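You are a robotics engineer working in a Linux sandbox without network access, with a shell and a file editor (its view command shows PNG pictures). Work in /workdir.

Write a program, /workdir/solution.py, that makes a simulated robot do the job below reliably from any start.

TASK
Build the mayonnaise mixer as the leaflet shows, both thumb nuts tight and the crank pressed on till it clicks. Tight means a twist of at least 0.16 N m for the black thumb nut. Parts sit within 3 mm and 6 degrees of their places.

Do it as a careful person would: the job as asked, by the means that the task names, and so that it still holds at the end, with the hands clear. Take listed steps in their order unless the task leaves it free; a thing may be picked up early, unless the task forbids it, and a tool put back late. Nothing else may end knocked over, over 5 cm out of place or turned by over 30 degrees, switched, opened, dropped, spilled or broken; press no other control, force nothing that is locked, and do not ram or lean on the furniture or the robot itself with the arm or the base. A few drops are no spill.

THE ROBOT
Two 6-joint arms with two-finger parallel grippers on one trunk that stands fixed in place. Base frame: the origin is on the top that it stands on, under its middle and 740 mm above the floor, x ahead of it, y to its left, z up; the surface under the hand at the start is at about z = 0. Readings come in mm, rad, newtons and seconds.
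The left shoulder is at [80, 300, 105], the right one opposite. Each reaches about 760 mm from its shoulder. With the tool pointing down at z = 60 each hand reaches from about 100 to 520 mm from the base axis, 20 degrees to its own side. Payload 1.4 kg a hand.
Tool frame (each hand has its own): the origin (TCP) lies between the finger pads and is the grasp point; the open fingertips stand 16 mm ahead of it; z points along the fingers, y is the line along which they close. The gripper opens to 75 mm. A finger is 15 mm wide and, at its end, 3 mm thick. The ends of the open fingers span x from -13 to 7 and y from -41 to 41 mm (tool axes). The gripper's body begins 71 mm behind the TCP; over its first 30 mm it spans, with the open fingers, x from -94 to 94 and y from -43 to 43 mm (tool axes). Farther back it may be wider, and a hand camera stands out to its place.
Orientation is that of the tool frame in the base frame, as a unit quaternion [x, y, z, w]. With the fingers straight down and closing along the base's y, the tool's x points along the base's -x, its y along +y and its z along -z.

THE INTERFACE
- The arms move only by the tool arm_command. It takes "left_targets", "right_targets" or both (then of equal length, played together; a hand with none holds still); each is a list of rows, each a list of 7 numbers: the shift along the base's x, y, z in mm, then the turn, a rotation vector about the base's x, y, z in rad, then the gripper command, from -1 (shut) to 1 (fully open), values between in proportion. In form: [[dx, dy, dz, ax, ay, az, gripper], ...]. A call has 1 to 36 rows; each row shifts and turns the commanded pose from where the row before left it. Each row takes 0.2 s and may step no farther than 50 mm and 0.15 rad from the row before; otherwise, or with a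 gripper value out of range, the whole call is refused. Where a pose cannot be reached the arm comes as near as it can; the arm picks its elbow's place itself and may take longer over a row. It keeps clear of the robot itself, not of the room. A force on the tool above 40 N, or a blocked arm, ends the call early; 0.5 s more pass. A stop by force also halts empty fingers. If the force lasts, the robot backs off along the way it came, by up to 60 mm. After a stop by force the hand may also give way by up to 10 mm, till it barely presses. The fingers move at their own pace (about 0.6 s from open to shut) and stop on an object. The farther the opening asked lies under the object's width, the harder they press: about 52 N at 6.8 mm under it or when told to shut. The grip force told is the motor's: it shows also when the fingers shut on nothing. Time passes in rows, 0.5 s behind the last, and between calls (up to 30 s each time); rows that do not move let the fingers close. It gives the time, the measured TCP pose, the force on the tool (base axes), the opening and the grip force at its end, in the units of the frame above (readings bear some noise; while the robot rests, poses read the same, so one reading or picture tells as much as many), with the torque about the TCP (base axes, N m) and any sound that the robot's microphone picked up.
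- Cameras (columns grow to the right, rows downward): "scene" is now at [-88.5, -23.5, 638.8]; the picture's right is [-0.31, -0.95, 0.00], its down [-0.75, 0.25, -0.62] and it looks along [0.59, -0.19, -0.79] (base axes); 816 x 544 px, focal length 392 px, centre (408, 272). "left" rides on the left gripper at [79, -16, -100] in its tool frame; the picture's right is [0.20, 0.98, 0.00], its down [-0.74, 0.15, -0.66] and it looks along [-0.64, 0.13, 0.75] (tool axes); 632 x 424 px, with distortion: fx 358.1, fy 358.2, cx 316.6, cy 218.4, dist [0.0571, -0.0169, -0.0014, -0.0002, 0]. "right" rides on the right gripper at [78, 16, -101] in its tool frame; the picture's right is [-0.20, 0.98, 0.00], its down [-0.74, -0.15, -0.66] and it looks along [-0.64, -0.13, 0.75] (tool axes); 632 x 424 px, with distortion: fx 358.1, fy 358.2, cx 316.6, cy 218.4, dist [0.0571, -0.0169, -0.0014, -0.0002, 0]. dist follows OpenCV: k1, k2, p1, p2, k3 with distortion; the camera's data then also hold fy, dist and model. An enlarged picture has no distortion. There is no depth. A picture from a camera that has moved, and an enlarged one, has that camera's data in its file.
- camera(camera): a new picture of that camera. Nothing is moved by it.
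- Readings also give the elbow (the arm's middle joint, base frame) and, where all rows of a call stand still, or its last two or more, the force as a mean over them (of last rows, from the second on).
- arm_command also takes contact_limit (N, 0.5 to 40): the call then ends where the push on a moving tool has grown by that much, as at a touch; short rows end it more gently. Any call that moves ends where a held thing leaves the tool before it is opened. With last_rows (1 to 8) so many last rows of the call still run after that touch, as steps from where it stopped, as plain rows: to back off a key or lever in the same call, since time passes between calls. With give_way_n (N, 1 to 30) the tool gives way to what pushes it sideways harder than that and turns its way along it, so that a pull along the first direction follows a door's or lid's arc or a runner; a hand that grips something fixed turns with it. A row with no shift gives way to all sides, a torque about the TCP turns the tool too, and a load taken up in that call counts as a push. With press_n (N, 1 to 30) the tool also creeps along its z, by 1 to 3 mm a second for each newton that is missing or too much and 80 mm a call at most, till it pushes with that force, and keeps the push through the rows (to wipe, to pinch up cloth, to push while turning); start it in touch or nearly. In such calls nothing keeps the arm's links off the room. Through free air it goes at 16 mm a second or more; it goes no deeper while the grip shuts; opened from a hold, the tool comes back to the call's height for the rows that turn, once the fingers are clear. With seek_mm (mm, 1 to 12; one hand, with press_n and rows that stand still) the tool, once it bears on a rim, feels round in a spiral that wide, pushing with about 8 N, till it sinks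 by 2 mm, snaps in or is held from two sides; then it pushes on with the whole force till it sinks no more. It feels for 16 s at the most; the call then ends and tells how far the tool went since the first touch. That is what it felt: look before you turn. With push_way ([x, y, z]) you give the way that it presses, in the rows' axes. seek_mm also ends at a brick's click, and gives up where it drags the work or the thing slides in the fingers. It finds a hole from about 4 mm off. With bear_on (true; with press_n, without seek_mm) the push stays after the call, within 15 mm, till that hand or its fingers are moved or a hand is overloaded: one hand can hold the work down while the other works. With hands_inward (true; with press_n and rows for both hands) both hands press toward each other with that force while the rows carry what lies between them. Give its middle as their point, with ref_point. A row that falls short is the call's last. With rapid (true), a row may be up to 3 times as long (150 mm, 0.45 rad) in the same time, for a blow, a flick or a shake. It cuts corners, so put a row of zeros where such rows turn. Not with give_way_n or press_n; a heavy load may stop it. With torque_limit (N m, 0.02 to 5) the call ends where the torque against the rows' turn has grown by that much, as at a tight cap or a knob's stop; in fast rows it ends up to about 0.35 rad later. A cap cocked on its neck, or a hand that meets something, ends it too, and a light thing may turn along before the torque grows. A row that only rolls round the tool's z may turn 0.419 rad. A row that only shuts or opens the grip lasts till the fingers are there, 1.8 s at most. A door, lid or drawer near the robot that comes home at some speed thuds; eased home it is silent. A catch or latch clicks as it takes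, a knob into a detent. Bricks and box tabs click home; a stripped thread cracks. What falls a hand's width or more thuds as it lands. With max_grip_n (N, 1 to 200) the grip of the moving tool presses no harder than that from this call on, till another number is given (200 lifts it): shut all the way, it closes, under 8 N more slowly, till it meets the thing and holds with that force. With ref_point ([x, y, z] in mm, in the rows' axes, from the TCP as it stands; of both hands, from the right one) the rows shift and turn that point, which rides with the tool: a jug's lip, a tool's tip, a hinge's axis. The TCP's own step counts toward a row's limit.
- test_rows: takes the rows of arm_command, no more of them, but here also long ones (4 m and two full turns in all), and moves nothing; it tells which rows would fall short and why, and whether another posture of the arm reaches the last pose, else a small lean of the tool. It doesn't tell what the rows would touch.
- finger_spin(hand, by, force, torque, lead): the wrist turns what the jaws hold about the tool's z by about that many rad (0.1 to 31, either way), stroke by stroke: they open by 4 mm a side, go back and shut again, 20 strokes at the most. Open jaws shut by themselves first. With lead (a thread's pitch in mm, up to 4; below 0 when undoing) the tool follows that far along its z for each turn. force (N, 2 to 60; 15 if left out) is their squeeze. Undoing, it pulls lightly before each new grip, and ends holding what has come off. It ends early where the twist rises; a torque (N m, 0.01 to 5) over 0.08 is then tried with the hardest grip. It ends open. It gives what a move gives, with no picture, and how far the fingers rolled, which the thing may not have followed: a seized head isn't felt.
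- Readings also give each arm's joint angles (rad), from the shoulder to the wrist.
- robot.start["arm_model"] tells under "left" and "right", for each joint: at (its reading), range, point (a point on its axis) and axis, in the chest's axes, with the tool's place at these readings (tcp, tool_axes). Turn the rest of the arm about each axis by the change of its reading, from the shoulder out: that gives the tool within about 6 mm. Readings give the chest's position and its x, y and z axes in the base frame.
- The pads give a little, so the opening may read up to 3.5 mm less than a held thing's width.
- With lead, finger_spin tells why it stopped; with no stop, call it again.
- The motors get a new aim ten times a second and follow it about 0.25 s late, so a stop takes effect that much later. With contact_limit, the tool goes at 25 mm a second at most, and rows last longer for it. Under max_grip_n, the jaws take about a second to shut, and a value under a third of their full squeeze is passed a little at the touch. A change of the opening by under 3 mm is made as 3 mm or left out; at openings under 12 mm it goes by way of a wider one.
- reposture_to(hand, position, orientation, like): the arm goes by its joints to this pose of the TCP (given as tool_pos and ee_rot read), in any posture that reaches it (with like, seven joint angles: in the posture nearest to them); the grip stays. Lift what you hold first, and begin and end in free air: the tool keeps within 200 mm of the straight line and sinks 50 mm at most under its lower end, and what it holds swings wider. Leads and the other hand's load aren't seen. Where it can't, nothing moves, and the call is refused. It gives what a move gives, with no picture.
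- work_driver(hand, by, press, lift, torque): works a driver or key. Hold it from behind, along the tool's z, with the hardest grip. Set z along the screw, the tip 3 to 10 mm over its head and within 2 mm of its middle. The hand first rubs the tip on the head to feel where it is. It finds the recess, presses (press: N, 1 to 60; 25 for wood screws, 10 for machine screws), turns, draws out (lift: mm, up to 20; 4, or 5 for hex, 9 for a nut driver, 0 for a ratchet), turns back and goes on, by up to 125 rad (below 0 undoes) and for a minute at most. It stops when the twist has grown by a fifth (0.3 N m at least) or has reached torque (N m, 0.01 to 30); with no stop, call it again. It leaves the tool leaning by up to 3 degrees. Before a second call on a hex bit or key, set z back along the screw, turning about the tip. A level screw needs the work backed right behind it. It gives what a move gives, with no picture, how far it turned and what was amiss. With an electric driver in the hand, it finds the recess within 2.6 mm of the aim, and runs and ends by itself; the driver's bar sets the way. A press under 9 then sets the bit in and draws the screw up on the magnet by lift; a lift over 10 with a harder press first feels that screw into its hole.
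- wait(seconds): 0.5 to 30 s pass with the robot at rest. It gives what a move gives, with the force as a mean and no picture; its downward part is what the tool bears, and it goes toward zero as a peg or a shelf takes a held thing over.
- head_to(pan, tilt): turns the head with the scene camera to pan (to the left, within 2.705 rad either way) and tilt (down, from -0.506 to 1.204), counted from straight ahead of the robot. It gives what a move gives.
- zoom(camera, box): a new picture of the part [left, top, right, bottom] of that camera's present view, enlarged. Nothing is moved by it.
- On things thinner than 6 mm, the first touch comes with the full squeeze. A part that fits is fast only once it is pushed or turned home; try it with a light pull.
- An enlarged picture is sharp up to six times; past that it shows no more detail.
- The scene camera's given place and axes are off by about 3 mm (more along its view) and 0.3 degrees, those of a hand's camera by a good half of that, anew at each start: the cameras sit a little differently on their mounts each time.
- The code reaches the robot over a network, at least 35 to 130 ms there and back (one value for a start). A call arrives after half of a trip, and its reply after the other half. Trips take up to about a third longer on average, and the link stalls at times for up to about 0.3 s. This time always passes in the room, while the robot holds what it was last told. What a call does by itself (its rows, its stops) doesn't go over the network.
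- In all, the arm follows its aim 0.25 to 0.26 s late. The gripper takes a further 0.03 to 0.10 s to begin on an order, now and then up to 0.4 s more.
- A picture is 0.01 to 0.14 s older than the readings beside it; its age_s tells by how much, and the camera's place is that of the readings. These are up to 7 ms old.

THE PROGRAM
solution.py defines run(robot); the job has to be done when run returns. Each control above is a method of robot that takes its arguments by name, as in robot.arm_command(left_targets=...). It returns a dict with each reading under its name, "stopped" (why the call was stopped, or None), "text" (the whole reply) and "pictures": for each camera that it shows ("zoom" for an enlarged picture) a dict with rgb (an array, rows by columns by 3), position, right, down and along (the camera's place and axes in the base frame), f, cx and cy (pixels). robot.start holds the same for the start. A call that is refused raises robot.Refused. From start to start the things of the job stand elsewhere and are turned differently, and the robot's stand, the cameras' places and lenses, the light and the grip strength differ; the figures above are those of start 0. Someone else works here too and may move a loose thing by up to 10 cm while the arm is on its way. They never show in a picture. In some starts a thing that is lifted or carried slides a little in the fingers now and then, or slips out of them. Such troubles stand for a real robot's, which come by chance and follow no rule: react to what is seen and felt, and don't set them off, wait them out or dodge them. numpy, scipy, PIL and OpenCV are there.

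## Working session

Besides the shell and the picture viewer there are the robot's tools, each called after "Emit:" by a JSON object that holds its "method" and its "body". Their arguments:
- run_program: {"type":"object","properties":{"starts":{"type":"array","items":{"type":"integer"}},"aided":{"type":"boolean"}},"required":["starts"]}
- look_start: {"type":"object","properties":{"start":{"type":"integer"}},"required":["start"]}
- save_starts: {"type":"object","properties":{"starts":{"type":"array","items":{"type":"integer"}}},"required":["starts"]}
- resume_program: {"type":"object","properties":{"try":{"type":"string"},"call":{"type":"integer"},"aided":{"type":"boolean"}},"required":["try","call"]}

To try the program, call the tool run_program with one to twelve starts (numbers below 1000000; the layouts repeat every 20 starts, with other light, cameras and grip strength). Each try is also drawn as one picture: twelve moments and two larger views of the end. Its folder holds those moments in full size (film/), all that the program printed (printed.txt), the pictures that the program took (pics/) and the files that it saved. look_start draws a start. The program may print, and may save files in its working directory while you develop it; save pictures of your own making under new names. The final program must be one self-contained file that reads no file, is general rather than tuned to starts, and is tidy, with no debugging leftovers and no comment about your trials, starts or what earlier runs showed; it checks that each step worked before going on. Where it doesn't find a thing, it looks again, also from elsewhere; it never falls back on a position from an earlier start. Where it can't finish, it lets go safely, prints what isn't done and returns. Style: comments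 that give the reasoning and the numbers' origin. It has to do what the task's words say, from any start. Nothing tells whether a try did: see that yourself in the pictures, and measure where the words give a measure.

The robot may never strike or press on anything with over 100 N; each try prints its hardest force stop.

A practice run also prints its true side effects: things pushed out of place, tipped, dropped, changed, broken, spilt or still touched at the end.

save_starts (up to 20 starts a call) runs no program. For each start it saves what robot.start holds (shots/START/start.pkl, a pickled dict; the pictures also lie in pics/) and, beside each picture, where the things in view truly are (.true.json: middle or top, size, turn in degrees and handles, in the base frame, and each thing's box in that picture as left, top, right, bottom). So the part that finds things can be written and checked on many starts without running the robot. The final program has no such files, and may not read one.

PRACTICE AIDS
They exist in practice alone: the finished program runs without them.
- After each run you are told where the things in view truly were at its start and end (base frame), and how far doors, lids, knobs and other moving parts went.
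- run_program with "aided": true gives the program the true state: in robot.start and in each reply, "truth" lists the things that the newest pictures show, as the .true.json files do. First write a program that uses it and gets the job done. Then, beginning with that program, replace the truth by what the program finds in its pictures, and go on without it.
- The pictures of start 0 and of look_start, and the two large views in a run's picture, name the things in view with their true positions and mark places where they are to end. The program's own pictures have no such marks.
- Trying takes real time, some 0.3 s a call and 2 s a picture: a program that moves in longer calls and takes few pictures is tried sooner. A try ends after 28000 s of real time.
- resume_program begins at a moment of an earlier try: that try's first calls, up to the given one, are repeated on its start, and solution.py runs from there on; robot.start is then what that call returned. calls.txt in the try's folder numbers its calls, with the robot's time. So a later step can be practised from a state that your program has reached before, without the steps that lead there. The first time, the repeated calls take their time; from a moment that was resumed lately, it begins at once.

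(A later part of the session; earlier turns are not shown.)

```bash
cd /workdir; cat dev/p8_plan.py
```

```text
from p7_bench import *  #DEV


# ------------------------------------------------------------------ keeping clear

DOWN = np.diag([-1.0, 1.0, -1.0])               # tool axes with the fingers down, closing along y
JOINT_ROOM = 0.05                               # rad kept to a joint's end, for its friction and sag
BACK = 45.0                                     # the hand comes in along its fingers from this far (mm)
AWAY = 28.0                                     # and leaves as far, which takes the fingertips off any part
LIFT = 18.0                                     # a part is lifted this far before it is carried off
HOVER = 3.0                                     # mm over a hole or pin at which it is lined up
ABOVE = 2 * HOVER
FINGERS = 2 * len(FINGER_BALLS)
HEAD_COLUMN = Body("head's column", Shape().turned([(55, 0), (55, 700)]))
# test_rows shows the robot keeping its hand 60 mm from its arm's base axis; 10 more are for the readings' error.
ARM_BASE = Shape().turned([(70, -SHOULDERS["right"][2]), (70, 15)])


def gaps(bench, arm, qs, opening, skip=()):
    """For each posture, how far the fingers, the rest of the arm and what it holds are from all else."""
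    centres, radii = arm.balls(qs, opening)
    first_held = len(radii)
    other = bench.watcher if arm is bench.arm else bench.arm
    if arm.held:
        skin, tools = apply(arm.held.local, arm.held.shape.skin), arm.forward(qs)
        centres = np.concatenate([centres, skin @ tools[:, :3, :3].swapaxes(1, 2) + tools[:, None, :3, 3]], 1)
        radii = np.r_[radii, np.zeros(len(skin))]
    least = np.full(centres.shape[:2], 100.0)
    lows, highs = (np.ascontiguousarray(centres.transpose(2, 0, 1)) + way * (radii + 30) for way in (-1, 1))
    for body in bench.things() + [other.bulk, HEAD_COLUMN]:
        if body is not arm.held and body not in skip:
            box = apply(body.T, body.shape.skin)
            near = ((lows < box.max(0)[:, None, None]) & (highs > box.min(0)[:, None, None])).all(0)
            if near.any():
                least[near] = np.minimum(least[near], body.shape.distance(apply(inv(body.T), centres[near])))
    # The hand and its load also have to keep clear of their own arm's base and upper arm.
    first_link = first_held - sum(map(len, BALLS_ON_LINKS[:3]))
    hand, upper = np.r_[:first_link, first_held:len(radii)], first_link + np.arange(len(BALLS_ON_LINKS[0]))
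    to_base = ARM_BASE.distance(centres[:, hand].reshape(-1, 3) - arm.base).reshape(len(qs), -1)
    to_upper = [norm(centres[:, hand] - centres[:, k, None], axis=2) - radii[k] for k in upper]
    least[:, hand] = np.min([least[:, hand], to_base, *to_upper], 0)
    least -= radii
    return least[:, :FINGERS].min(1), least[:, FINGERS:first_held].min(1), least[:, first_held:].min(1, initial=100)


def between(a, b, step):
    return np.linspace(a, b, int(abs(b - a).max() / step) + 2)


def raised(arm, q, height):
    """A posture like q with the hand higher; it leans forward where the wrist can't keep it upright."""
    T = up(height) @ arm.forward(q)
    across = rot(Z * q[0]) @ Y
    qs = arm.inverse(np.array([moved(T, np.r_[0, 0, 0, -lean * across]) for lean in np.arange(12) * 0.1]))
    return qs[np.argmax(arm.room(qs) > 0.03)]


def route(bench, arm, goal):
    """A way to that posture that keeps 20 mm from everything, or as much as its ends allow; less, if need be."""
    start, opening, rng = arm.q, arm.opening, np.random.default_rng(0)
    ends = np.array([start, goal])
    places, room = arm.forward(ends)[:, :3, 3], np.min(gaps(bench, arm, ends, opening), 0)

    def blocked(a, b, margin):
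        qs = between(a, b, 0.025)
        gain = 0.01 * margin * cdist(arm.forward(qs)[:, :3, 3], places)
        needed = (np.minimum(0.7 * room, room - 1) + gain).min(1)
        return (np.min(gaps(bench, arm, qs, opening), 0) < needed.clip(None, margin)).any()

    nodes = [start, goal] + [raised(arm, start + (goal - start) * share, height)
                             for share in (0, 0.5, 1) for height in (40, 90, 150, 220)]
    nodes += [arm.inverse(T @ up(-back)) for T in arm.forward(ends) for back in (40, 90)]
    verdicts = {}
    for margin in (20, 20, 20, 20, 14, 10, 7):
        verdicts = {leg: bad for leg, bad in verdicts.items() if margin == 20 or not bad}
        nodes = [q for i, q in enumerate(nodes) if i < 2 or arm.room(q) > 0]
        # A joint's turn costs by how far it swings the hand; each corner costs a little, too.
        lengths = cdist(*[np.array(nodes) * [3, 3, 3, 1.5, 1.5, 1]] * 2) + 0.1
        while True:
            for (i, j), bad in verdicts.items():
                if bad:
                    lengths[i, j] = lengths[j, i] = 0
            before, way = dijkstra(lengths, indices=1, return_predecessors=True)[1], [0]
            while way[-1] != 1 and way[-1] >= 0:
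                way.append(before[way[-1]])
            if way[-1] < 0:
                break
            for leg in zip(way, way[1:]):
                if leg not in verdicts:
                    verdicts[leg] = blocked(nodes[leg[0]], nodes[leg[1]], margin)
                if verdicts[leg]:
                    break
            else:
                return [nodes[i] for i in way]
        more = np.array([raised(arm, start + (goal - start) * rng.integers(3) / 2 + rng.normal(0, 0.25, 6),
                                rng.uniform(0, 200)) for _ in range(30)])
        more = more[arm.room(more) > 0]
        nodes += list(more[np.min(gaps(bench, arm, more, opening), 0) > 20][:12])
    raise Upset(f"there is no free way for the {arm.side} arm")


def eased(way, step=0.09):
    """Rows along a route that start and end each leg gently, so that nothing swings out of the fingers."""
    rows = []
    for a, b in zip(way, way[1:]):
        n = int(1.5 * (abs(b - a) * [1, 1, 1, 0.7, 0.7, 0.7]).max() / step) + 2
        rows += [a + (b - a) * (1 - np.cos(np.pi * (i + 1) / n)) / 2 for i in range(n)]
    return np.array(rows)


# ------------------------------------------------------------------ choosing a grasp

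SIDE_GAP = 5.0                                  # mm between each open finger and the part
TIP_GAP = 1.5                                   # mm between the fingertips and what is under them


@functools.cache
def grasps(kind):
    """Poses of the tool in the part's frame; for each the width held, what speaks against it, and
    whether it serves for building the part in."""
    found = []
    for x, y, floor, width, headings, cost in kind.holds:
        for heading, lean, side in itertools.product(headings, deg(np.arange(-135, 136, 7.5)), deg(kind.sides)):
            if floor + TIP_GAP + width * abs(side) > kind.shape.skin[:, 2].max() - 3:
                continue                        # the higher finger would miss it
            R = rot(Z * heading) @ rot(X * side) @ rot(-Y * lean) @ DOWN
            corners = np.array(list(itertools.product((FINGER[0, 1], FINGER_EDGE), (-width / 2, width / 2), [TIP])))
            place = np.array([x, y, 0]) - R @ [0, 0, TIP - 5]
            place[2] = floor + TIP_GAP - (corners @ R[2]).min()
            # The more upright the fingers, the more of their pads is on the part.
            found.append((pose(place, R), width, cost + 1.5 * abs(lean - 0.1) + 3 * abs(side), True))
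    for point, width, ways in kind.spares:
        for way, roll, depth in itertools.product(ways, deg(np.arange(0, 360, 7.5)), (5, 1)):
            # The fingertips reach that deep past the point. The farther from its middle, the more the part twists.
            found.append((pose(point, rot(swing(Y, way)) @ rot(Y * roll)) @ up(depth - TIP), width,
                          3.3 - 0.2 * depth + norm(point - kind.shape.middle) / 40, False))
    return tuple(map(np.array, zip(*found)))


def joint_room(care):
    """Without any care a joint may be right at its end, as the hand then leans a little instead."""
    return np.interp(care, (0, 1), (-0.01, JOINT_ROOM))


def strain(bench, ways, openings, skip=(), care=1.0):
    """The cost of each way of the tool (ways by steps by pose): nearness to things and to the joints'
    ends. It is infinite where the hand can't go. With care (0..1) it keeps some room in hand, which may
    be used up once the part is held, as it never sits in the fingers quite as planned."""
    arm = bench.arm
    qs = arm.inverse(ways)
    room = np.where(ways[:, 0, 2, 2] < 0.05, arm.room(qs).min(1), -1)      # the hand never comes from below
    bent = abs(qs[:, 0, 4:] - [np.pi / 2, 0]).sum(1)
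    cost = np.where(room > joint_room(care), 4 * (0.18 - room).clip(0) + 0.15 * bent, np.inf)
    near = np.full((2, len(qs)), 100.0)
    # Most ways fail at their first pose, which saves trying the others.
    for opening, steps in itertools.product(np.unique(openings), (slice(1), slice(1, None))):
        chosen = np.isfinite(cost) & (openings == opening)
        if chosen.any():
            found = np.array(gaps(bench, arm, qs[chosen, steps].reshape(-1, 6), opening, skip)[:2])
            near[:, chosen] = np.minimum(near[:, chosen], found.reshape(2, chosen.sum(), -1).min(2))
            # The balls are fuller than the hand, so a little overlap is no touch yet.
            cost[(near[0] <= 1.1 * care - 0.5) | (near[1] <= 3 * care - 2)] = np.inf
    return cost + 0.15 * (3 - near[0]).clip(0) + 0.06 * (12 - near[1]).clip(0)


def way_in(tools, height, back=BACK):
    """The poses that a hand goes through at a place: in and out along its fingers, and straight up."""
    return np.stack([tools, *(tools @ up(-share * back) for share in (0.3, 0.6, 1)),
                     up(height / 2) @ tools, up(height) @ tools], 1)


def place_costs(bench, part, tools, widths, height, care):
    """The cost of bringing the part down from that height with the tool ending in each of these poses."""
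    held, bench.arm.held = bench.arm.held, None
    costs = strain(bench, way_in(tools, height, AWAY), np.broadcast_to(widths + 7, len(tools)), [part], care)
    bench.arm.held = held
    return costs


def up_on_stand(bench, body):
    return lowest(body.shape, body.T) > BOARD_TOP + 22 and \
        (abs(apply(inv(bench.stand.T), middle_of(body))[:2]) < (130, 70)).all()


def lift_for(bench, part):
    """How far the part has to rise to be free: off its pin, off whatever it hangs on in the stand,
    out of its cup, or just off what it lies on."""
    if isinstance(part, Part) and part.threaded:
        return part.kind.guides[0] + ABOVE - part.height
    if up_on_stand(bench, part):
        return max(BOARD_TOP + ROD_TOP + ABOVE - lowest(part.shape, part.T), LIFT)
    return 50 if overlap(part, bench.rack) > -6 else LIFT


def free_spots(bench, part):
    """Places on the board with room for the part and the hand round it, the best first."""
    grid = np.array([(x, y, BOARD_TOP + 5) for x in range(-120, 121, 20) for y in range(-300, 301, 20)])
    spots = apply(bench.board.T, grid)
    others = [body for body in bench.things() if body not in (part, bench.board, bench.room)]
    room = np.min([body.shape.distance(apply(inv(body.T), spots + Z * z)) - z / 2
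                   for body in others for z in (0, 40, 80)], 0)
    to_edge = (BOARD_HALF - abs(grid[:, :2])).min(1)
    # The wrist has the most freedom some 370 mm from the shoulder.
    merit = (room - part.shape.radius).clip(None, 60) + (to_edge - part.shape.radius - 10).clip(None, 0) \
        - 0.2 * abs(norm((spots - bench.arm.base)[:, :2], axis=1) - 370)
    best = []
    for i in np.argsort(-merit):
        if room[i] > 25 and all(norm(spots[i] - other) > 70 for other in best):
            best.append(spots[i])
    return best[:8]


def roomy(bench, part, stops):
    """Those of the stops at which the part is on the board and clear of other things."""
    others = [body for body in bench.things() if body not in (part, bench.board)]
    return [T for T in stops if bench.over_board(apply(T, part.shape.skin), -20).all()
            and all(overlap(Body("", part.shape, T), other) < -5 for other in others)]


def place_aside(bench, part):
    """Where to put down a part that can't be built in as it is held: back where it lay, or else on a
    free spot, just as it hangs. If it has slid in the fingers, it may have to drop the last bit.
    Gives None if there is no such place."""
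    back = [T @ turn(Z * yaw) for T in part.came_from[-1:] for yaw in (ROUND if part.kind.spins else [0])]
    others = roomy(bench, part, [resting(part.shape, rot(Z * yaw) @ part.T[:3, :3], spot, BOARD_TOP)
                                 for spot in free_spots(bench, part)[:3] for yaw in ROUND])
    for drop, stops in itertools.product((0, 3, 7), filter(None, (back, others))):
        stops = up(drop) @ np.array(stops)
        height = lift_for(bench, Body("", part.shape, stops[0]))
        costs = place_costs(bench, part, stops @ inv(part.local), bench.arm.grip, height, care=0)
        if np.isfinite(costs.min()):
            return stops[costs.argmin()]


def settled(part, T):
    """How a part that is let go in that pose comes to rest: it lies so, or tips back onto its underside.
    Each kind's tilts for this are well short of those at which it would topple the other way."""
    back = swing(T[:3, 2], Z)
    if norm(back) > deg(65):
        return T
    skin = apply(T, part.shape.skin)
    edge = skin[skin[:, 2].argmin()]
    T = pose(edge) @ turn(back) @ pose(-edge) @ T
    return up(edge[2] - lowest(part.shape, T)) @ T


class Planner:
    """Finds the moves that bring a part to its seat. Costs are arrays with an entry for each grasp."""

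    def __init__(self, bench, part, care):
        self.bench, self.part, self.care = bench, part, care
        self.poses, self.widths, self.costs, self.builds = grasps(part.kind)
        self.at_seat = {}

    def take_costs(self, T):
        """The costs of taking the part when it lies at T."""
        bench, part, before = self.bench, self.part, self.part.T
        part.T = T
        ways = way_in(T @ self.poses, lift_for(bench, part))
        costs = self.costs + strain(bench, ways[:, :4], self.widths + 2 * SIDE_GAP, care=self.care)
        chosen = np.isfinite(costs)
        costs[chosen] += strain(bench, ways[chosen][:, [0, 4, 5]], self.widths[chosen], [part], self.care)
        part.T = before
        return costs

    def put_costs(self, T, costs):
        """These costs of holding the part, with those of putting it down at T on top."""
        chosen, total = np.isfinite(costs), costs.copy()
        total[chosen] += place_costs(self.bench, self.part, T @ self.poses[chosen], self.widths[chosen],
                                     lift_for(self.bench, Body("", self.part.shape, T)), self.care)
        return total

    def finish(self, costs):
        """The least cost of taking the part at these costs and building it in, and the grasp for it."""
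        (goals, extra), height, best = self.part.goals(), self.part.kind.guides[0] + ABOVE, (np.inf, None)
        for i in np.argsort(np.where(self.builds, costs, np.inf))[:self.builds.sum()]:
            if costs[i] >= best[0] - 0.15:
                break
            if i not in self.at_seat:
                self.at_seat[i] = (extra + place_costs(self.bench, self.part, goals @ self.poses[i],
                                                       self.widths[i], height, self.care)).min()
            best = min(best, (costs[i] + self.at_seat[i], i), key=lambda plan: plan[0])
        return best

    def stops(self):
        """Where it can be put down, in batches: on its rests, if it has any, and on one free spot after the other."""
        bench, part = self.bench, self.part
        return [part.came_from[:part.kind.shape.bar]] + [
            roomy(bench, part, [resting(part.shape, rot(Z * yaw) @ rot(X * deg(tilt)), spot, BOARD_TOP)
                                for tilt in part.kind.down for yaw in ROUND[::2]]) for spot in free_spots(bench, part)]

    def next_move(self):
        """The first of the fewest moves, as (grasp, width, stop); None if four won't do. Where no grasp serves both
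        for taking the part and for building it in, it is put down at a stop, turned another way; else stop is None."""
        part = self.part
        held = self.take_costs(part.T)
        for tool in part.failed:
            held += 0.7 * (norm(rotvec((part.T @ self.poses)[:, :3, :3] @ tool[:3, :3].T), axis=1) < 0.4)
        cost, i = self.finish(held)
        if np.isfinite(cost):
            return self.poses[i], self.widths[i], None
        firsts, reached = {}, []                # the first move on the way to each grasp; the stops got to so far
        for _ in range(3):
            then, before = np.full(len(held), np.inf), dict(firsts)
            for batch in self.stops if np.isfinite(held.min()) else ():
                plans = [(np.inf, None)]
                for stop in (stop for stop in batch if id(stop) not in reached):
                    costs = self.put_costs(stop, held)
                    i, rest = costs.argmin(), settled(part, stop)
                    if np.isfinite(costs[i]):
                        reached.append(id(stop))
                        move = before.get(i, (self.poses[i], self.widths[i], stop))
                        # A part that has to tip over may not come to rest quite as planned.
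                        costs = costs[i] + norm(step_to(stop, rest)[3:]) + self.take_costs(rest)
                        plans.append((self.finish(costs)[0], move))
                        firsts.update(dict.fromkeys(np.flatnonzero(costs < then), move))
                        then = np.minimum(then, costs)
                cost, move = min(plans, key=lambda plan: plan[0])
                if move:
                    return move
            held = then


STROKE_STEP = deg(7.5)


def longest_stroke(bench, nut):
    """The tool's poses, with the nut right down, through the longest clockwise turn that the arm can
    make; and at which of them it comes and goes. The wrist can't keep the hand upright up there,
    so the hand leans, and circles about the rod."""
    poses, widths, costs, _ = grasps(nut.kind)
    turns = np.array([nut.place @ turn(Z * yaw) for yaw in deg(270) - STROKE_STEP * np.arange(49)])
    opening, best = np.full(len(turns), widths[0] + 2 * SIDE_GAP), (3, None, None)
    for grasp, cost in zip(poses[12:25], costs[12:25]):         # those of one heading that lean by up to 45 degrees
        tools = turns @ grasp
        high = up(max(nut.height, 0)) @ tools
        free = np.isfinite(strain(bench, np.stack([tools, high], 1), opening, [nut]))
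        doors = strain(bench, np.stack([high, high @ up(-AWAY)], 1), opening, [nut])
        for first, last in np.flatnonzero(np.diff(np.r_[0, free, 0])).reshape(-1, 2):
            if np.isfinite(doors[first:last].min()) and last - first - 4 * cost > best[0]:
                best = last - first - 4 * cost, tools[first:last], doors[first:last].argmin()
    if best[1] is None:
        raise Upset(f"there is no room to turn the {nut.name}")
    return best[1:]


def view_of(bench, spot, other_eye):
    """A posture in which the hand's camera looks down on that spot, past the fingers, and from
    another side than the other eye, if that is given; or None."""
    arm = bench.arm
    eye, ray = arm.camera.local[:3, 3], arm.camera.local[:3, :3] @ unit(np.array([0, -0.15, 1]))
    axes = [rot(Z * heading) @ rot(Y * lean) @ DOWN for heading in ROUND for lean in (0, 0.25, 0.5, 0.75)]
    tools = np.array([pose(spot - R @ (eye + distance * ray), R) for R in axes for distance in (280, 350)])
    qs = arm.inverse(tools)
    tools, qs = (array[arm.room(qs) > 2 * JOINT_ROOM] for array in (tools, qs))
    patch = spot + ring_of(50 if other_eye is None else 20, 5)
    views = [(hidden(patch, apply(T, eye), bench.things()).mean() + T[2, :3] @ ray
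              + (other_eye is not None and angle(apply(T, eye) - spot, other_eye - spot) < deg(25)), i)
             for i, T in enumerate(tools)]
    for _, i in sorted(views):
        if np.min(gaps(bench, arm, qs[i, None], FULL_OPENING)) > 25:
            return qs[i]
```

```bash
cd /workdir; sed -n 1,270p dev/p9_job.py
```

```text
from p8_plan import *  #DEV


# ------------------------------------------------------------------ the job

PARK = np.array([-2.4, 0.35, 1.15, 1.45, np.pi / 2, 0])     # the right arm, out of the scene camera's view
WATCH = np.array([0.11, 0.09, 1.12, 1.36, 2.57, 1.91])      # the left camera looks at the stand from its side
HEAD_TURNS = ((-0.45, 0.85), (-0.25, 0.75), (-0.65, 0.95))  # the first has the board in the picture's middle
TRIES = 8                                                   # for each part
PITCH = 1.0                                                 # mm that a nut sinks in a turn
NUT_OPENING = KINDS["nut"].holds[0][3] + 2 * SIDE_GAP
# The pads slip on a nut's ribs at 0.02 N m for each N of grip, which caps the twist at about 0.6 N m.
NUT_GRIP = 30
TIGHT = 0.28                                                # N m: the 0.16 asked for, and 0.12 for the reading's error
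# What the scene camera searches: the board with a hand's width round it, and the leaflet.
WORK_PLACE = np.array([(x, y, 0) for x in (110, 580) for y in (-720, 140)]
                      + [(x, y, 150) for x in (230, 560) for y in (-500, 100)]
                      + [(710, y, 270) for y in (-470, -40)], float)


class Job(Bench):
    """The right hand builds. The left one only holds its camera, as the parts lie beyond its reach."""

    # ---- getting about

    def travel(self, goal, opening=None, arm=None):
        """Go to that posture, and have the fingers that far open there; on the way they stay narrow."""
        arm = arm or self.arm
        if opening is not None and opening < arm.asked:
            arm.open_to(opening)
        arm.follow(eased(route(self, arm, goal)))
        if opening is not None and opening > arm.asked:
            arm.open_to(opening)

    def trim(self, body, goal, tolerance, point=np.zeros(3), yaw=False):
        """Take out what that point of the hand or its load is off to the side, with the wrist alone."""
        for _ in range(6):
            here = apply(body.T, point)
            miss, turned = apply(goal, point) - here, step_to(body.T, goal)[5] if yaw else None
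            print('      trim', miss.round(1), np.degrees(step_to(body.T, goal)[3:]).round(1))  #DEV
            step = 0.8 * self.arm.wrist_step(here, miss, turned)
            if max(norm(miss[:2]), 100 * abs(turned or 0)) < tolerance or abs(step).max() < FINEST:
                break
            self.arm.follow([self.arm.q + step], learn=0.3)

    def bring(self, body, goal, tolerance=2.0, point=np.zeros(3), yaw=False):
        """Bring the hand or its load to that pose, through free air."""
        arm = self.arm
        in_hand = inv(arm.tool.T) @ body.T
        goal = arm.forward(arm.posture(goal @ inv(in_hand))) @ in_hand
        # Friction alone makes it miss by up to 15 mm at first, and by 8 mm once its lag has been learnt.
        for allowed in (22, 12, 12, 12):
            miss = step_to(body.T, goal)
            print('      bring', miss[:3].round(1), np.degrees(miss[3:]).round(1))  #DEV
            if norm(miss[:2]) < 2.5 and abs(miss[2]) < max(tolerance, 1.5) and norm(miss[3:]) < deg(1.5):
                break
            arm.follow(arm.line(goal @ inv(in_hand)))
            if norm(step_to(body.T, goal)[:3]) > allowed:
                raise Upset("something is in the hand's way")
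        self.trim(body, goal, tolerance, point, yaw)

    # ---- getting ready

    def fit_camera_to_fingers(self):
        """The camera sits a little differently each time; the open fingers in its picture tell how."""
        arm = self.arm
        fingers = [Body("finger", finger_outline(side), pose(Y * side * arm.opening / 2), arm.tool) for side in (1, -1)]
        before = arm.camera.local  #DEV
        picture = Picture(self.robot.start["pictures"]["right"], arm.camera)
        fit([picture], fingers, {arm.camera: loose(1.7, 0.17)}, [], 12)
        print('camera', step_to(before, arm.camera.local).round(3))  #DEV

    def get_ready(self):
        arm, watcher = self.arm, self.watcher
        self.fit_camera_to_fingers()
        arm.follow(eased([arm.q, PARK]))
        for pan, tilt in HEAD_TURNS:
            self.robot.head_to(pan=pan, tilt=tilt)
            self.head.T = camera_pose(self.robot.camera(camera="scene")["pictures"]["scene"])
            picture = self.enlarged("scene", WORK_PLACE, 0.5)
            self.find_fixtures(picture)
            if self.fixtures:
                break
        else:
            raise Upset("the stand isn't to be seen")
        self.find_parts(picture)
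        record("survey", [picture], self.things(), self.blockers())  #DEV
        pictures = [picture]
        # Till its camera has placed it, a hand may be 25 mm off, so the first look is from high up.
        overview = pose(self.stand.T[:3, 3] + [-40, -215, 225], rot(Z * -0.7) @ rot(-Y * 0.35) @ rot(Z * 1.6) @ DOWN)
        for hand, posture, opening in ((watcher, WATCH, 3), (arm, arm.posture(overview), FULL_OPENING)):
            for swivel in (0, 0.1, -0.1):
                self.travel(posture + swivel * np.eye(6)[0], opening, hand)
                picture = self.picture(hand.side)
                if self.place_camera(hand, picture) > 0.5:
                    break
            else:
                raise Upset(f"the {hand.side} hand's camera doesn't show the work place")
            pictures.append(picture)
            print(hand.side, self.seen(self.stand), np.degrees(hand.inverse(hand.tool.T) - hand.read).round(1))  #DEV
        # Seen from three sides, things are placed better than from one.
        free = {part: doubt_at_rest(part) for part in self.parts if part.known}
        free.update({self.head: loose(1, 0.1), watcher.tool: loose(4, 0.5), arm.tool: loose(4, 0.5)})
        free.update({self.leaflet: loose(3, 1), self.stand: loose(1, 0.01, z=0.01, yaw=0.5),
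                     self.board: loose(1, 0.01, z=0.01, yaw=0.5)})
        fit(pictures, self.things(), free, self.blockers(), 8)
        record("three views", pictures, self.things(), self.blockers())  #DEV
        for hand in (watcher, arm):
            hand.learn_offset()
        print('offset', np.degrees(arm.offset).round(1))  #DEV

    # ---- finding things again

    def take_stock(self, wanted):
        """With the arm out of the way, see where everything is now."""
        self.travel(PARK)
        picture = self.enlarged("scene", WORK_PLACE, 0.5)
        self.check_fixtures(picture)
        self.check_parts(picture)
        lost = not wanted.known
        self.find_parts(picture)
        record("stock", [picture], self.things(), self.blockers())  #DEV
        if lost:
            self.hunt(wanted, picture)

    def hunt(self, part, picture):
        """Look for the part with the two far cameras, and then with the hand's: where a picture
        suggests it, else near where it last was and where the scene camera can't see."""
        last, part.known = middle_of(part), False
        hunt = Hunt(self, part, [part.T, part.place @ up(part.kind.catch)])       # it may have dropped into its seat
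        hunt.add(picture)
        self.watcher.take(self.arm.reply)
        if self.place_camera(self.watcher, self.picture("left")) > 0.5:
            hunt.add(self.enlarged("left", WORK_PLACE, 0.5))
            record("search left", [hunt.searches[-1].picture], self.things(), self.blockers())  #DEV
        spots = apply(self.board.T, list(itertools.product((-150, 0, 150), (-340, -170, 0, 170, 340), [BOARD_TOP])))
        covered = hidden(spots, self.head.T[:3, 3], self.blockers())
        spots = sorted(zip(norm(spots - last, axis=1) - 200 * covered, spots), key=lambda item: item[0])
        for _ in range(len(spots) + 6):
            if hunt.best[0] > SURE or not spots:
                break
            spot, other_eye = hunt.lead() or (spots.pop(0)[1], None)
            posture = view_of(self, spot, other_eye)
            if posture is not None:
                self.travel(posture, FULL_OPENING)
                self.look()
                hunt.add(self.enlarged("right", spot + ring_of(150, 0), 0.5))
                record("search", [hunt.searches[-1].picture], self.things(), self.blockers())  #DEV
        part.T, part.known = hunt.best[1], hunt.best[0] > SURE
        print('   hunt', part.name, len(hunt.searches), round(hunt.best[0], 2), middle_of(part).round(), round(np.degrees(angle(part.T[:3, 2], Z))))  #DEV

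    def back_off(self):
        """Draw the fingers back, or else lift them."""
        arm = self.arm
        for goal in (arm.tool.T @ up(-AWAY), up(AWAY) @ arm.tool.T, arm.tool.T @ up(-AWAY / 2)):
            if arm.room(arm.inverse(goal)) > 0:
                return arm.follow(arm.line(goal, 5), learn=0)

    def free_hand(self):
        """After an upset: put down what the fingers still hold, if there is a place for it, and get clear."""
        arm, part = self.arm, self.arm.held
        arm.aim_here()
        arm.lags = np.array([-FRICTION, FRICTION])
        if not part:
            arm.relax(opening=arm.opening + 9)
            self.back_off()
        elif arm.opening < max(arm.grip - 3, 1.5):      # it has slipped out
            self.let_go(part, None)
            part.known = False
        elif part.caught or part.guided:
            self.let_go(part, part.bearer)
        else:
            if part.threaded or gaps(self, arm, arm.q[None], arm.opening)[2] < 10:
                arm.lift(lift_for(self, part))
            self.sight(part, loose(4, 8))
            stop = place_aside(self, part)
            if stop is not None:
                self.set_down(part, stop)

    # ---- taking a part

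    def sight(self, part, doubt, point=None, guess=None):
        """Measure the part's pose anew. Returns whether it showed."""
        subjects = {part: doubt}
        if point is not None and isinstance(part.bearer, Part):
            subjects[part.bearer] = loose(0.4, 0.5, z=0.2, yaw=2 if part.bearer.kind.spins else 0.3)
        before = part.local
        T0 = part.T  #DEV
        self.look(subjects, point, guess)
        d = step_to(T0, part.T); print('      part', d[:3].round(1), np.degrees(d[3:]).round(1), 'at', middle_of(part).round(1))  #DEV
        if self.seen(part) < 0.55:
            part.local = before
        return self.seen(part) >= 0.55

    def see(self, part, doubt, point=None, guess=None):
        """The same, where the part has to be there."""
        if not self.sight(part, doubt, point, guess):
            part.known = part is self.arm.held
            raise Upset(f"the {part.name} isn't where it was")
        if point is not None and self.seen(self.stand, unseen=1) < 0.45:
            raise Upset("the stand isn't where it was")

    def take(self, part, grasp, width):
        arm = self.arm
        print('   grasp', grasp[:3, 3].round(), (part.T @ grasp)[:3, 2].round(2), 'q', arm.inverse(part.T @ grasp).round(2))  #DEV
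        self.travel(arm.posture(part.T @ grasp @ up(-BACK)), width + 2 * SIDE_GAP)
        for back, nearer in ((BACK, 22), (22, 0)):
            self.see(part, doubt_at_rest(part))
            self.bring(arm.tool, part.T @ grasp @ up(-back), 3)
            self.bring(arm.tool, part.T @ grasp @ up(-nearer), 3 if nearer else 1.5)
        part.failed.append(arm.tool.T)
        arm.open_to(0, max_grip_n=200)
        print('   opening', arm.opening, width, arm.reply['right_finger_force'])  #DEV
        if not -min(4.5, 0.8 * width) < arm.opening - width < 2.5:
            raise Upset(f"the fingers didn't close on the {part.name} as they should")
        height = lift_for(self, part)
        if not (part.threaded or up_on_stand(self, part)):
            part.came_from.append(part.T)
        part.attach(arm.tool)
        arm.held, arm.grip = part, arm.opening
        # The jaws have pushed it to their middle.
        part.local = pose(-Y * apply(part.local, grasp[:3, 3])[1]) @ part.local
        if not part.caught:
            arm.lift(height)
        self.see(part, loose(1.5, 3))

    # ---- putting it down

    def let_go(self, part, bearer):
        arm = self.arm
        arm.relax()
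        part.attach(bearer)
        arm.held = None
        arm.open_to(arm.opening + 9)
        self.back_off()

    def set_down(self, part, stop):
        """Put the part down on the board, or back where it was."""
        arm, height = self.arm, lift_for(self, Body("", part.shape, stop))
        self.travel(arm.posture(up(height + 3) @ stop @ inv(part.local)))
        for gap in (height, 4):
            self.sight(part, loose(1.5, 2))
            self.bring(part, up(gap) @ stop, 1.5)
        arm.follow(arm.line(up(stop[2, 3] - part.T[2, 3] - 1.5) @ arm.tool.T, 2), learn=0)
        self.let_go(part, None)
        part.T = settled(part, stop)

    # ---- putting it in its place

    def over_seat(self, part, height):
        """The pose at that height over the seat that is nearest to the part's own, and the point of
        the part that is then level with the first thing that it has to go into or over."""
        seat = part.place @ up(height)
        yaw = rotvec(inv(seat) @ part.T)[2] if part.kind.spins else 0
        tilt = min(part.kind.play, key=lambda tilt: abs(rotvec(inv(seat) @ part.T)[0] - deg(tilt)))
        return (seat @ turn(Z * yaw) @ turn(X * deg(tilt)),
                Z * np.clip(part.kind.guides[0] - height, 0, part.shape.skin[:, 2].max()))

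    def line_up(self, part, height):
        for _ in range(3):
            goal, point = self.over_seat(part, height)
            self.bring(part, goal, 1, point, not part.kind.spins)
            self.see(part, loose(0.7, 1), apply(part.T, point))
            goal, point = self.over_seat(part, height)
            miss = step_to(part.T @ pose(point), goal @ pose(point))
            print('    lined up?', miss[:3].round(1), np.degrees(miss[3:]).round(1))  #DEV
            if norm(miss[:2]) < 1.5 and abs(miss[2]) < 2.5 and norm(miss[3:]) < deg(1.5):
                break
        self.trim(part, goal, 0.6, point, not part.kind.spins)
```

```bash
cd /workdir; sed -n 270,520p dev/p9_job.py; cat dev/run_drop.py
```

```text
    def lower(self, part, height, stride):
        """Lower the part lightly to that height, or till something bears it."""
        arm, idle = self.arm, 0
        while part.height > height + 1 and idle < 2:
            before = part.height
            goal, point = self.over_seat(part, max(before - stride, height - 1))
            shift = apply(goal, point) - apply(part.T, point)
            arm.follow(arm.line(pose(shift) @ arm.tool.T, 2), learn=0, force=-2.0 * idle * Z)
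            idle = 0 if before - part.height > 0.7 else idle + 1
            goal, point = self.over_seat(part, part.height)
            print('      lower', round(part.height, 1), (apply(goal, point) - apply(part.T, point))[:2].round(1), arm.reply['right_ft_force'])  #DEV

    def wriggle(self, part):
        """Turn the part to and fro under a light push: that frees a tight bore, and lets teeth mesh."""
        arm = self.arm
        yaws = deg([-5, -10, -15, -10, -5, 0, 5, 10, 15, 10, 5, 0])
        path = arm.inverse(np.array([part.T @ turn(Z * yaw) @ inv(part.local) for yaw in yaws]))
        path = path[(arm.room(path) > 0) & (np.min(gaps(self, arm, path, arm.opening, [part])[:2], 0) > 0)]
        if len(path):
            arm.follow(path, learn=0, force=-3 * Z)
            arm.relax()
        print('      wriggle', len(path), round(part.height, 1))  #DEV

    def seat(self, part):
        """Thread the part over each of its guides in turn: by eye, and if that fails twice, by feel."""
        guides = part.kind.guides
        for guide, goal in zip(guides, [guide + HOVER for guide in guides[1:]] + [part.kind.catch]):
            for attempt in range(4):
                if part.height > guide - 2:
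                    self.line_up(part, guide + HOVER)
                    self.lower(part, max(guide - 4, goal), 3)
                if part.height > guide - 2 and attempt > 1:
                    self.arm.seek()
                    self.see(part, loose(1.5, 2), middle_of(part))
                if part.height < guide - 2:
                    self.lower(part, goal or -1, 8)
                    if part.height > goal + 2 and part.kind.spins:
                        self.wriggle(part)
                        self.lower(part, goal or -1, 8)
                # The last bit it drops by itself, once the fingers no longer hold it askew. So does a long
                # part that has locked on its pins, which pushing or pulling off its middle only makes worse.
                if part.height < min(goal + 3.5, guide - 2) or (part.guided and not part.kind.teeth):
                    break
                self.arm.relax()
                print('      stuck', round(part.height, 1))  #DEV
                self.arm.lift(guide + HOVER - part.height)
                self.see(part, loose(1.5, 3), middle_of(part))
            else:
                raise Upset(f"the {part.name} doesn't go in")

    def carry(self, part):
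        """Carry the part over its seat."""
        arm, grasp, height = self.arm, inv(part.local), part.kind.guides[0] + ABOVE
        goals, costs = part.goals()
        costs = costs + place_costs(self, part, goals @ grasp, arm.grip + 1, height, care=0)
        if not np.isfinite(costs.min()):
            raise Upset(f"the {part.name} can't be put in as it is held")
        self.travel(raised(arm, arm.posture(up(height) @ goals[costs.argmin()] @ grasp), 12))
        self.see(part, loose(1.5, 2), part.T[:3, 3])

    def see_let_go(self, part):
        """Measure a part that was let go. It straightens up, and may drop the last bit by itself."""
        part.T = self.over_seat(part, max(part.height, 0))[0] if part.kind.spins else part.T
        self.see(part, loose(3, 3), middle_of(part), {part: self.over_seat(part, part.kind.catch)[0]})
        print('   seated', step_to(part.place, part.T).round(2), np.round(part.miss(), 2))  #DEV

    # ---- making it fast

    def press_home(self, crank):
        """Press the crank on, harder each time, till it clicks. Push fits take 30 N at most, and
        some 6 N of each push are lost to the joints' friction."""
        arm = self.arm
        for force in (12, 20, 26, 31, 36, 40):
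            if arm.clicked or arm.reply["right_ft_force"][2] > 32:
                break
            arm.push(force)
            print('      push', force, round(crank.height, 1), arm.reply['right_ft_force'], arm.clicked)  #DEV
        arm.push(0)
        crank.fast = arm.clicked

    def circle_to(self, postures, end, **options):
        """Go along the stroke from wherever on it the hand is."""
        start = norm(postures - self.arm.q, axis=1).argmin()
        path = postures[start + 1:end + 1] if end > start else postures[end:max(start, end + 1)][::-1]
        self.arm.follow(path, **options)

    def grip_nut(self):
        self.arm.open_to(0, max_grip_n=NUT_GRIP)
        if abs(self.arm.opening + 2 * SIDE_GAP - NUT_OPENING) > 3.5:
            raise Upset("the fingers didn't close on the nut as they should")

    def release_nut(self):
        self.arm.relax(opening=NUT_OPENING)
        self.arm.aim_here()                     # a torque limit shifts the robot's aim, above all where it stops

    def tighten(self, postures):
        """Turn the nut on in short steps till it is tight, and return the twist that it took. The same
        steps with open fingers first tell how much of the torque that is read is the joints' friction."""
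        arm, friction = self.arm, {}
        first = max(len(postures) // 2 - 4, 0)
        self.circle_to(postures, first, learn=0.3)
        for step in range(first + 2, min(first + 7, len(postures))):
            self.circle_to(postures, step, learn=0)
            friction[step] = arm.twist
        self.circle_to(postures, first, learn=0.3)
        self.grip_nut()
        for step in friction:
            self.circle_to(postures, step, learn=0)
            twist = arm.twist - friction[step]
            print('      twist', step, round(twist, 2), friction[step], arm.reply['right_ft_force'])  #DEV
            if twist > TIGHT:
                break
        self.release_nut()
        return twist

    def screw_down(self, nut):
        """Turn the nut, stroke by stroke, till it is tight."""
        arm = self.arm
        tools, door = longest_stroke(self, nut)
        sinks = PITCH * STROKE_STEP * (len(tools) - 1) / (2 * np.pi)       # in each stroke
        print('   stroke', len(tools), door)  #DEV
        self.travel(arm.posture(up(nut.height) @ tools[door] @ up(-AWAY)), NUT_OPENING)
        self.see(nut, loose(1, 1))
        for back in (AWAY, 0):
            self.bring(arm.tool, up(nut.height) @ tools[door] @ up(-back))
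        twist = 0
        for stroke in range(int((nut.height + 4) / sinks)):
            postures = arm.inverse(up(max(nut.height - sinks, 0)) @ tools)
            self.circle_to(postures, 0, learn=0.3)
            self.grip_nut()
            # At first a light push helps the thread to take.
            self.circle_to(postures, len(tools) - 1, learn=0, force=-2.0 * (stroke < 3) * Z, torque_limit=0.2)
            resists = arm.reply["stopped"]
            print('      stroke', stroke, round(nut.height, 1), arm.twist, arm.reply['right_ft_force'], arm.reply['time_s'], resists)  #DEV
            self.release_nut()
            nut.T = up(-np.clip(nut.height, 0, sinks)) @ nut.T
            if resists:
                twist = self.tighten(postures)
            if twist > TIGHT:
                break
            if resists or stroke % 5 == 4:
                self.see(nut, loose(1, 1))
        self.circle_to(postures, door, learn=0.3)
        self.back_off()
        if twist <= TIGHT:
            raise Upset(f"the {nut.name} doesn't get tight")
        nut.fast = True
        print(f"The {nut.name} took a twist of {twist:.2f} N m.")

    # ---- all steps

    def pick_up(self, part):
        """Get the part into the hand in a way in which it can be built in."""
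        # No part is put down quite as planned, so later moves may use up the room that the first one kept in hand.
        for care in (1, 0.7, 0.5, 0.3):
            plan = next(filter(None, (Planner(self, part, less).next_move() for less in (care, care / 3, 0))), None)
            if not plan:
                raise Upset(f"the {part.name} can't be taken as it lies")
            grasp, width, stop = plan
            self.take(part, grasp, width)
            if stop is None:
                return
            self.set_down(part, stop)
            self.see(part, doubt_at_rest(part))
            part.failed.pop()
            checkpoint(self, part.name + ' again')  #DEV
        raise Upset(f"the {part.name} can't be brought to lie as it should")

    def put_in(self, part):
        if not self.arm.held:
            self.pick_up(part)
        if part.caught:                         # from an earlier attempt: it only has to be turned the right way
            self.arm.follow(self.arm.line(part.place @ up(part.height) @ inv(part.local), 3), learn=0)
        else:
            self.carry(part)
            checkpoint(self, part.name + ' carried')  #DEV
            self.arm.clicked = False
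            self.seat(part)
        if part.kind is KINDS["crank"] and not part.fast:
            self.press_home(part)
        self.let_go(part, part.bearer)
        self.see_let_go(part)

    def build_in(self, part):
        is_nut = part.kind is KINDS["nut"]
        if not part.known:
            raise Upset(f"the {part.name} isn't to be found")
        if part.threaded and not self.arm.held:         # an earlier attempt has left it there
            self.see(part, loose(2, 2), middle_of(part))
        if not (part.caught if is_nut else part.in_place and part.fast):
            self.put_in(part)
        if is_nut and part.caught:
            self.screw_down(part)
            self.see(part, loose(1.5, 1), middle_of(part))
        if not part.in_place:
            off, askew = part.miss()
            raise Upset(f"the {part.name} is {off:.1f} mm and {np.degrees(askew):.0f} degrees off its place")
        if not part.fast:
            raise Upset(f"the {part.name} isn't fast")

    def see_to(self, part):
        """Build the part in; after an upset, put things in order and try again."""
        part.done = False
        for attempt in range(TRIES):
            checkpoint(self, part.name)  #DEV
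            try:
                if attempt:
                    self.free_hand()
                if (attempt or not part.known) and not self.arm.held:
                    self.take_stock(part)
                self.build_in(part)
                part.done = True
                return
            except (Upset, self.robot.Refused) as upset:
                print(f"{part.name}: {upset}")
        raise Upset(f"the {part.name} can't be built in")

    def build(self):
        for part in self.parts:
            if part.done: continue  #DEV
            self.see_to(part)
        # The crank turns at a touch, so it is looked at once more when the hand has left.
        self.travel(PARK)
        self.see_to(next(part for part in self.parts if part.kind is KINDS["crank"]))

    def withdraw(self):
        """Leave with empty hands, clear of the work."""
        arm = self.arm
        steps = [self.free_hand, lambda: arm.held and self.let_go(arm.held, None), lambda: self.travel(PARK)]
        for step in steps[-1:] if all(part.done for part in self.parts) else steps:
            try:
                step()
            except (Upset, self.robot.Refused) as upset:
                print(f"On leaving: {upset}")


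def run(robot):
    job = Job(robot)
    try:
        job.get_ready()
        job.build()
    except (Upset, robot.Refused) as upset:
        print(f"Stopping: {upset}")
    job.withdraw()
    left = [part.name for part in job.parts if not part.done]
    print(f"Not built in: {', '.join(left)}." if left else "The mixer is built.")
"""practice only: lets each chosen part fall once in mid-carry, to try the recovery"""
import sys; sys.path.insert(0,'/workdir/dev')
from p9_job import *
import p9_job, devlog, pickle, traceback, re, time, os
np.set_printoptions(linewidth=200,suppress=True,precision=3)
p9_job.TRIES=4
class Dropper(devlog.Counting):
    job=None; todo=set(); rng=None
    def arm_command(s,**k):
        f=devlog.Counting.__getattr__(s,'arm_command'); job=s.job; rows=k.get('right_targets')
        part=job and job.arm.held
        if part and rows and len(rows)>10 and part.name in s.todo and any(x.name=='carry' for x in traceback.extract_stack()):
            s.todo.discard(part.name); n=int(s.rng.integers(4,min(len(rows)-2,24)))
            rows=[list(r) for r in rows[:n+2]]
            for r in rows[n-1:]: r[6]=min(1,2*(job.arm.opening+12)/75-1)
            r=f(right_targets=rows); job.arm.take(r)
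            print(f'DROP {part.name}: row {n} from',middle_of(part).round())
            r=dict(f(right_targets=[[0,0,0,0,0,0,-1]]*4)); r['stopped']='dropped'
            return r
        return f(**k)
def run(robot):
    robot=Dropper(robot); out=sys.stdout; sys.stdout=open('log.txt','w',buffering=1)
    seed=int(re.search(r'start(\d+)',os.getcwd()).group(1)); robot.rng=np.random.default_rng(seed)
    try:
        job=Job(robot); job.get_ready(); robot.job=job
        parts=job.parts[:7] if seed%2==0 else job.parts
        robot.todo={p.name for p in (parts if seed%2==0 else parts[7:])}
        for p in parts:
            if (isinstance(p.bearer,Part) and not p.bearer.done) or ('nut' in p.name and not job.parts[7].done): continue
            try: job.see_to(p); print(f'OK {p.name}: ')
            except Upset as u:
                print('FAILED:',u)
                try:
                    job.free_hand()
                    if job.arm.held: job.let_go(job.arm.held,None)
                except Upset as u: print('free:',u)
                p.done=False
        job.withdraw()
    except Exception: traceback.print_exc(file=sys.stdout)
    sys.stdout=out
    print(' '.join(l[:100].strip()+';' for l in open('log.txt') if re.match(r'FAILED|Traceback|\w+Error',l)))
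    devlog.save(); pickle.dump(robot.truth,open('truth.pkl','wb'))
```

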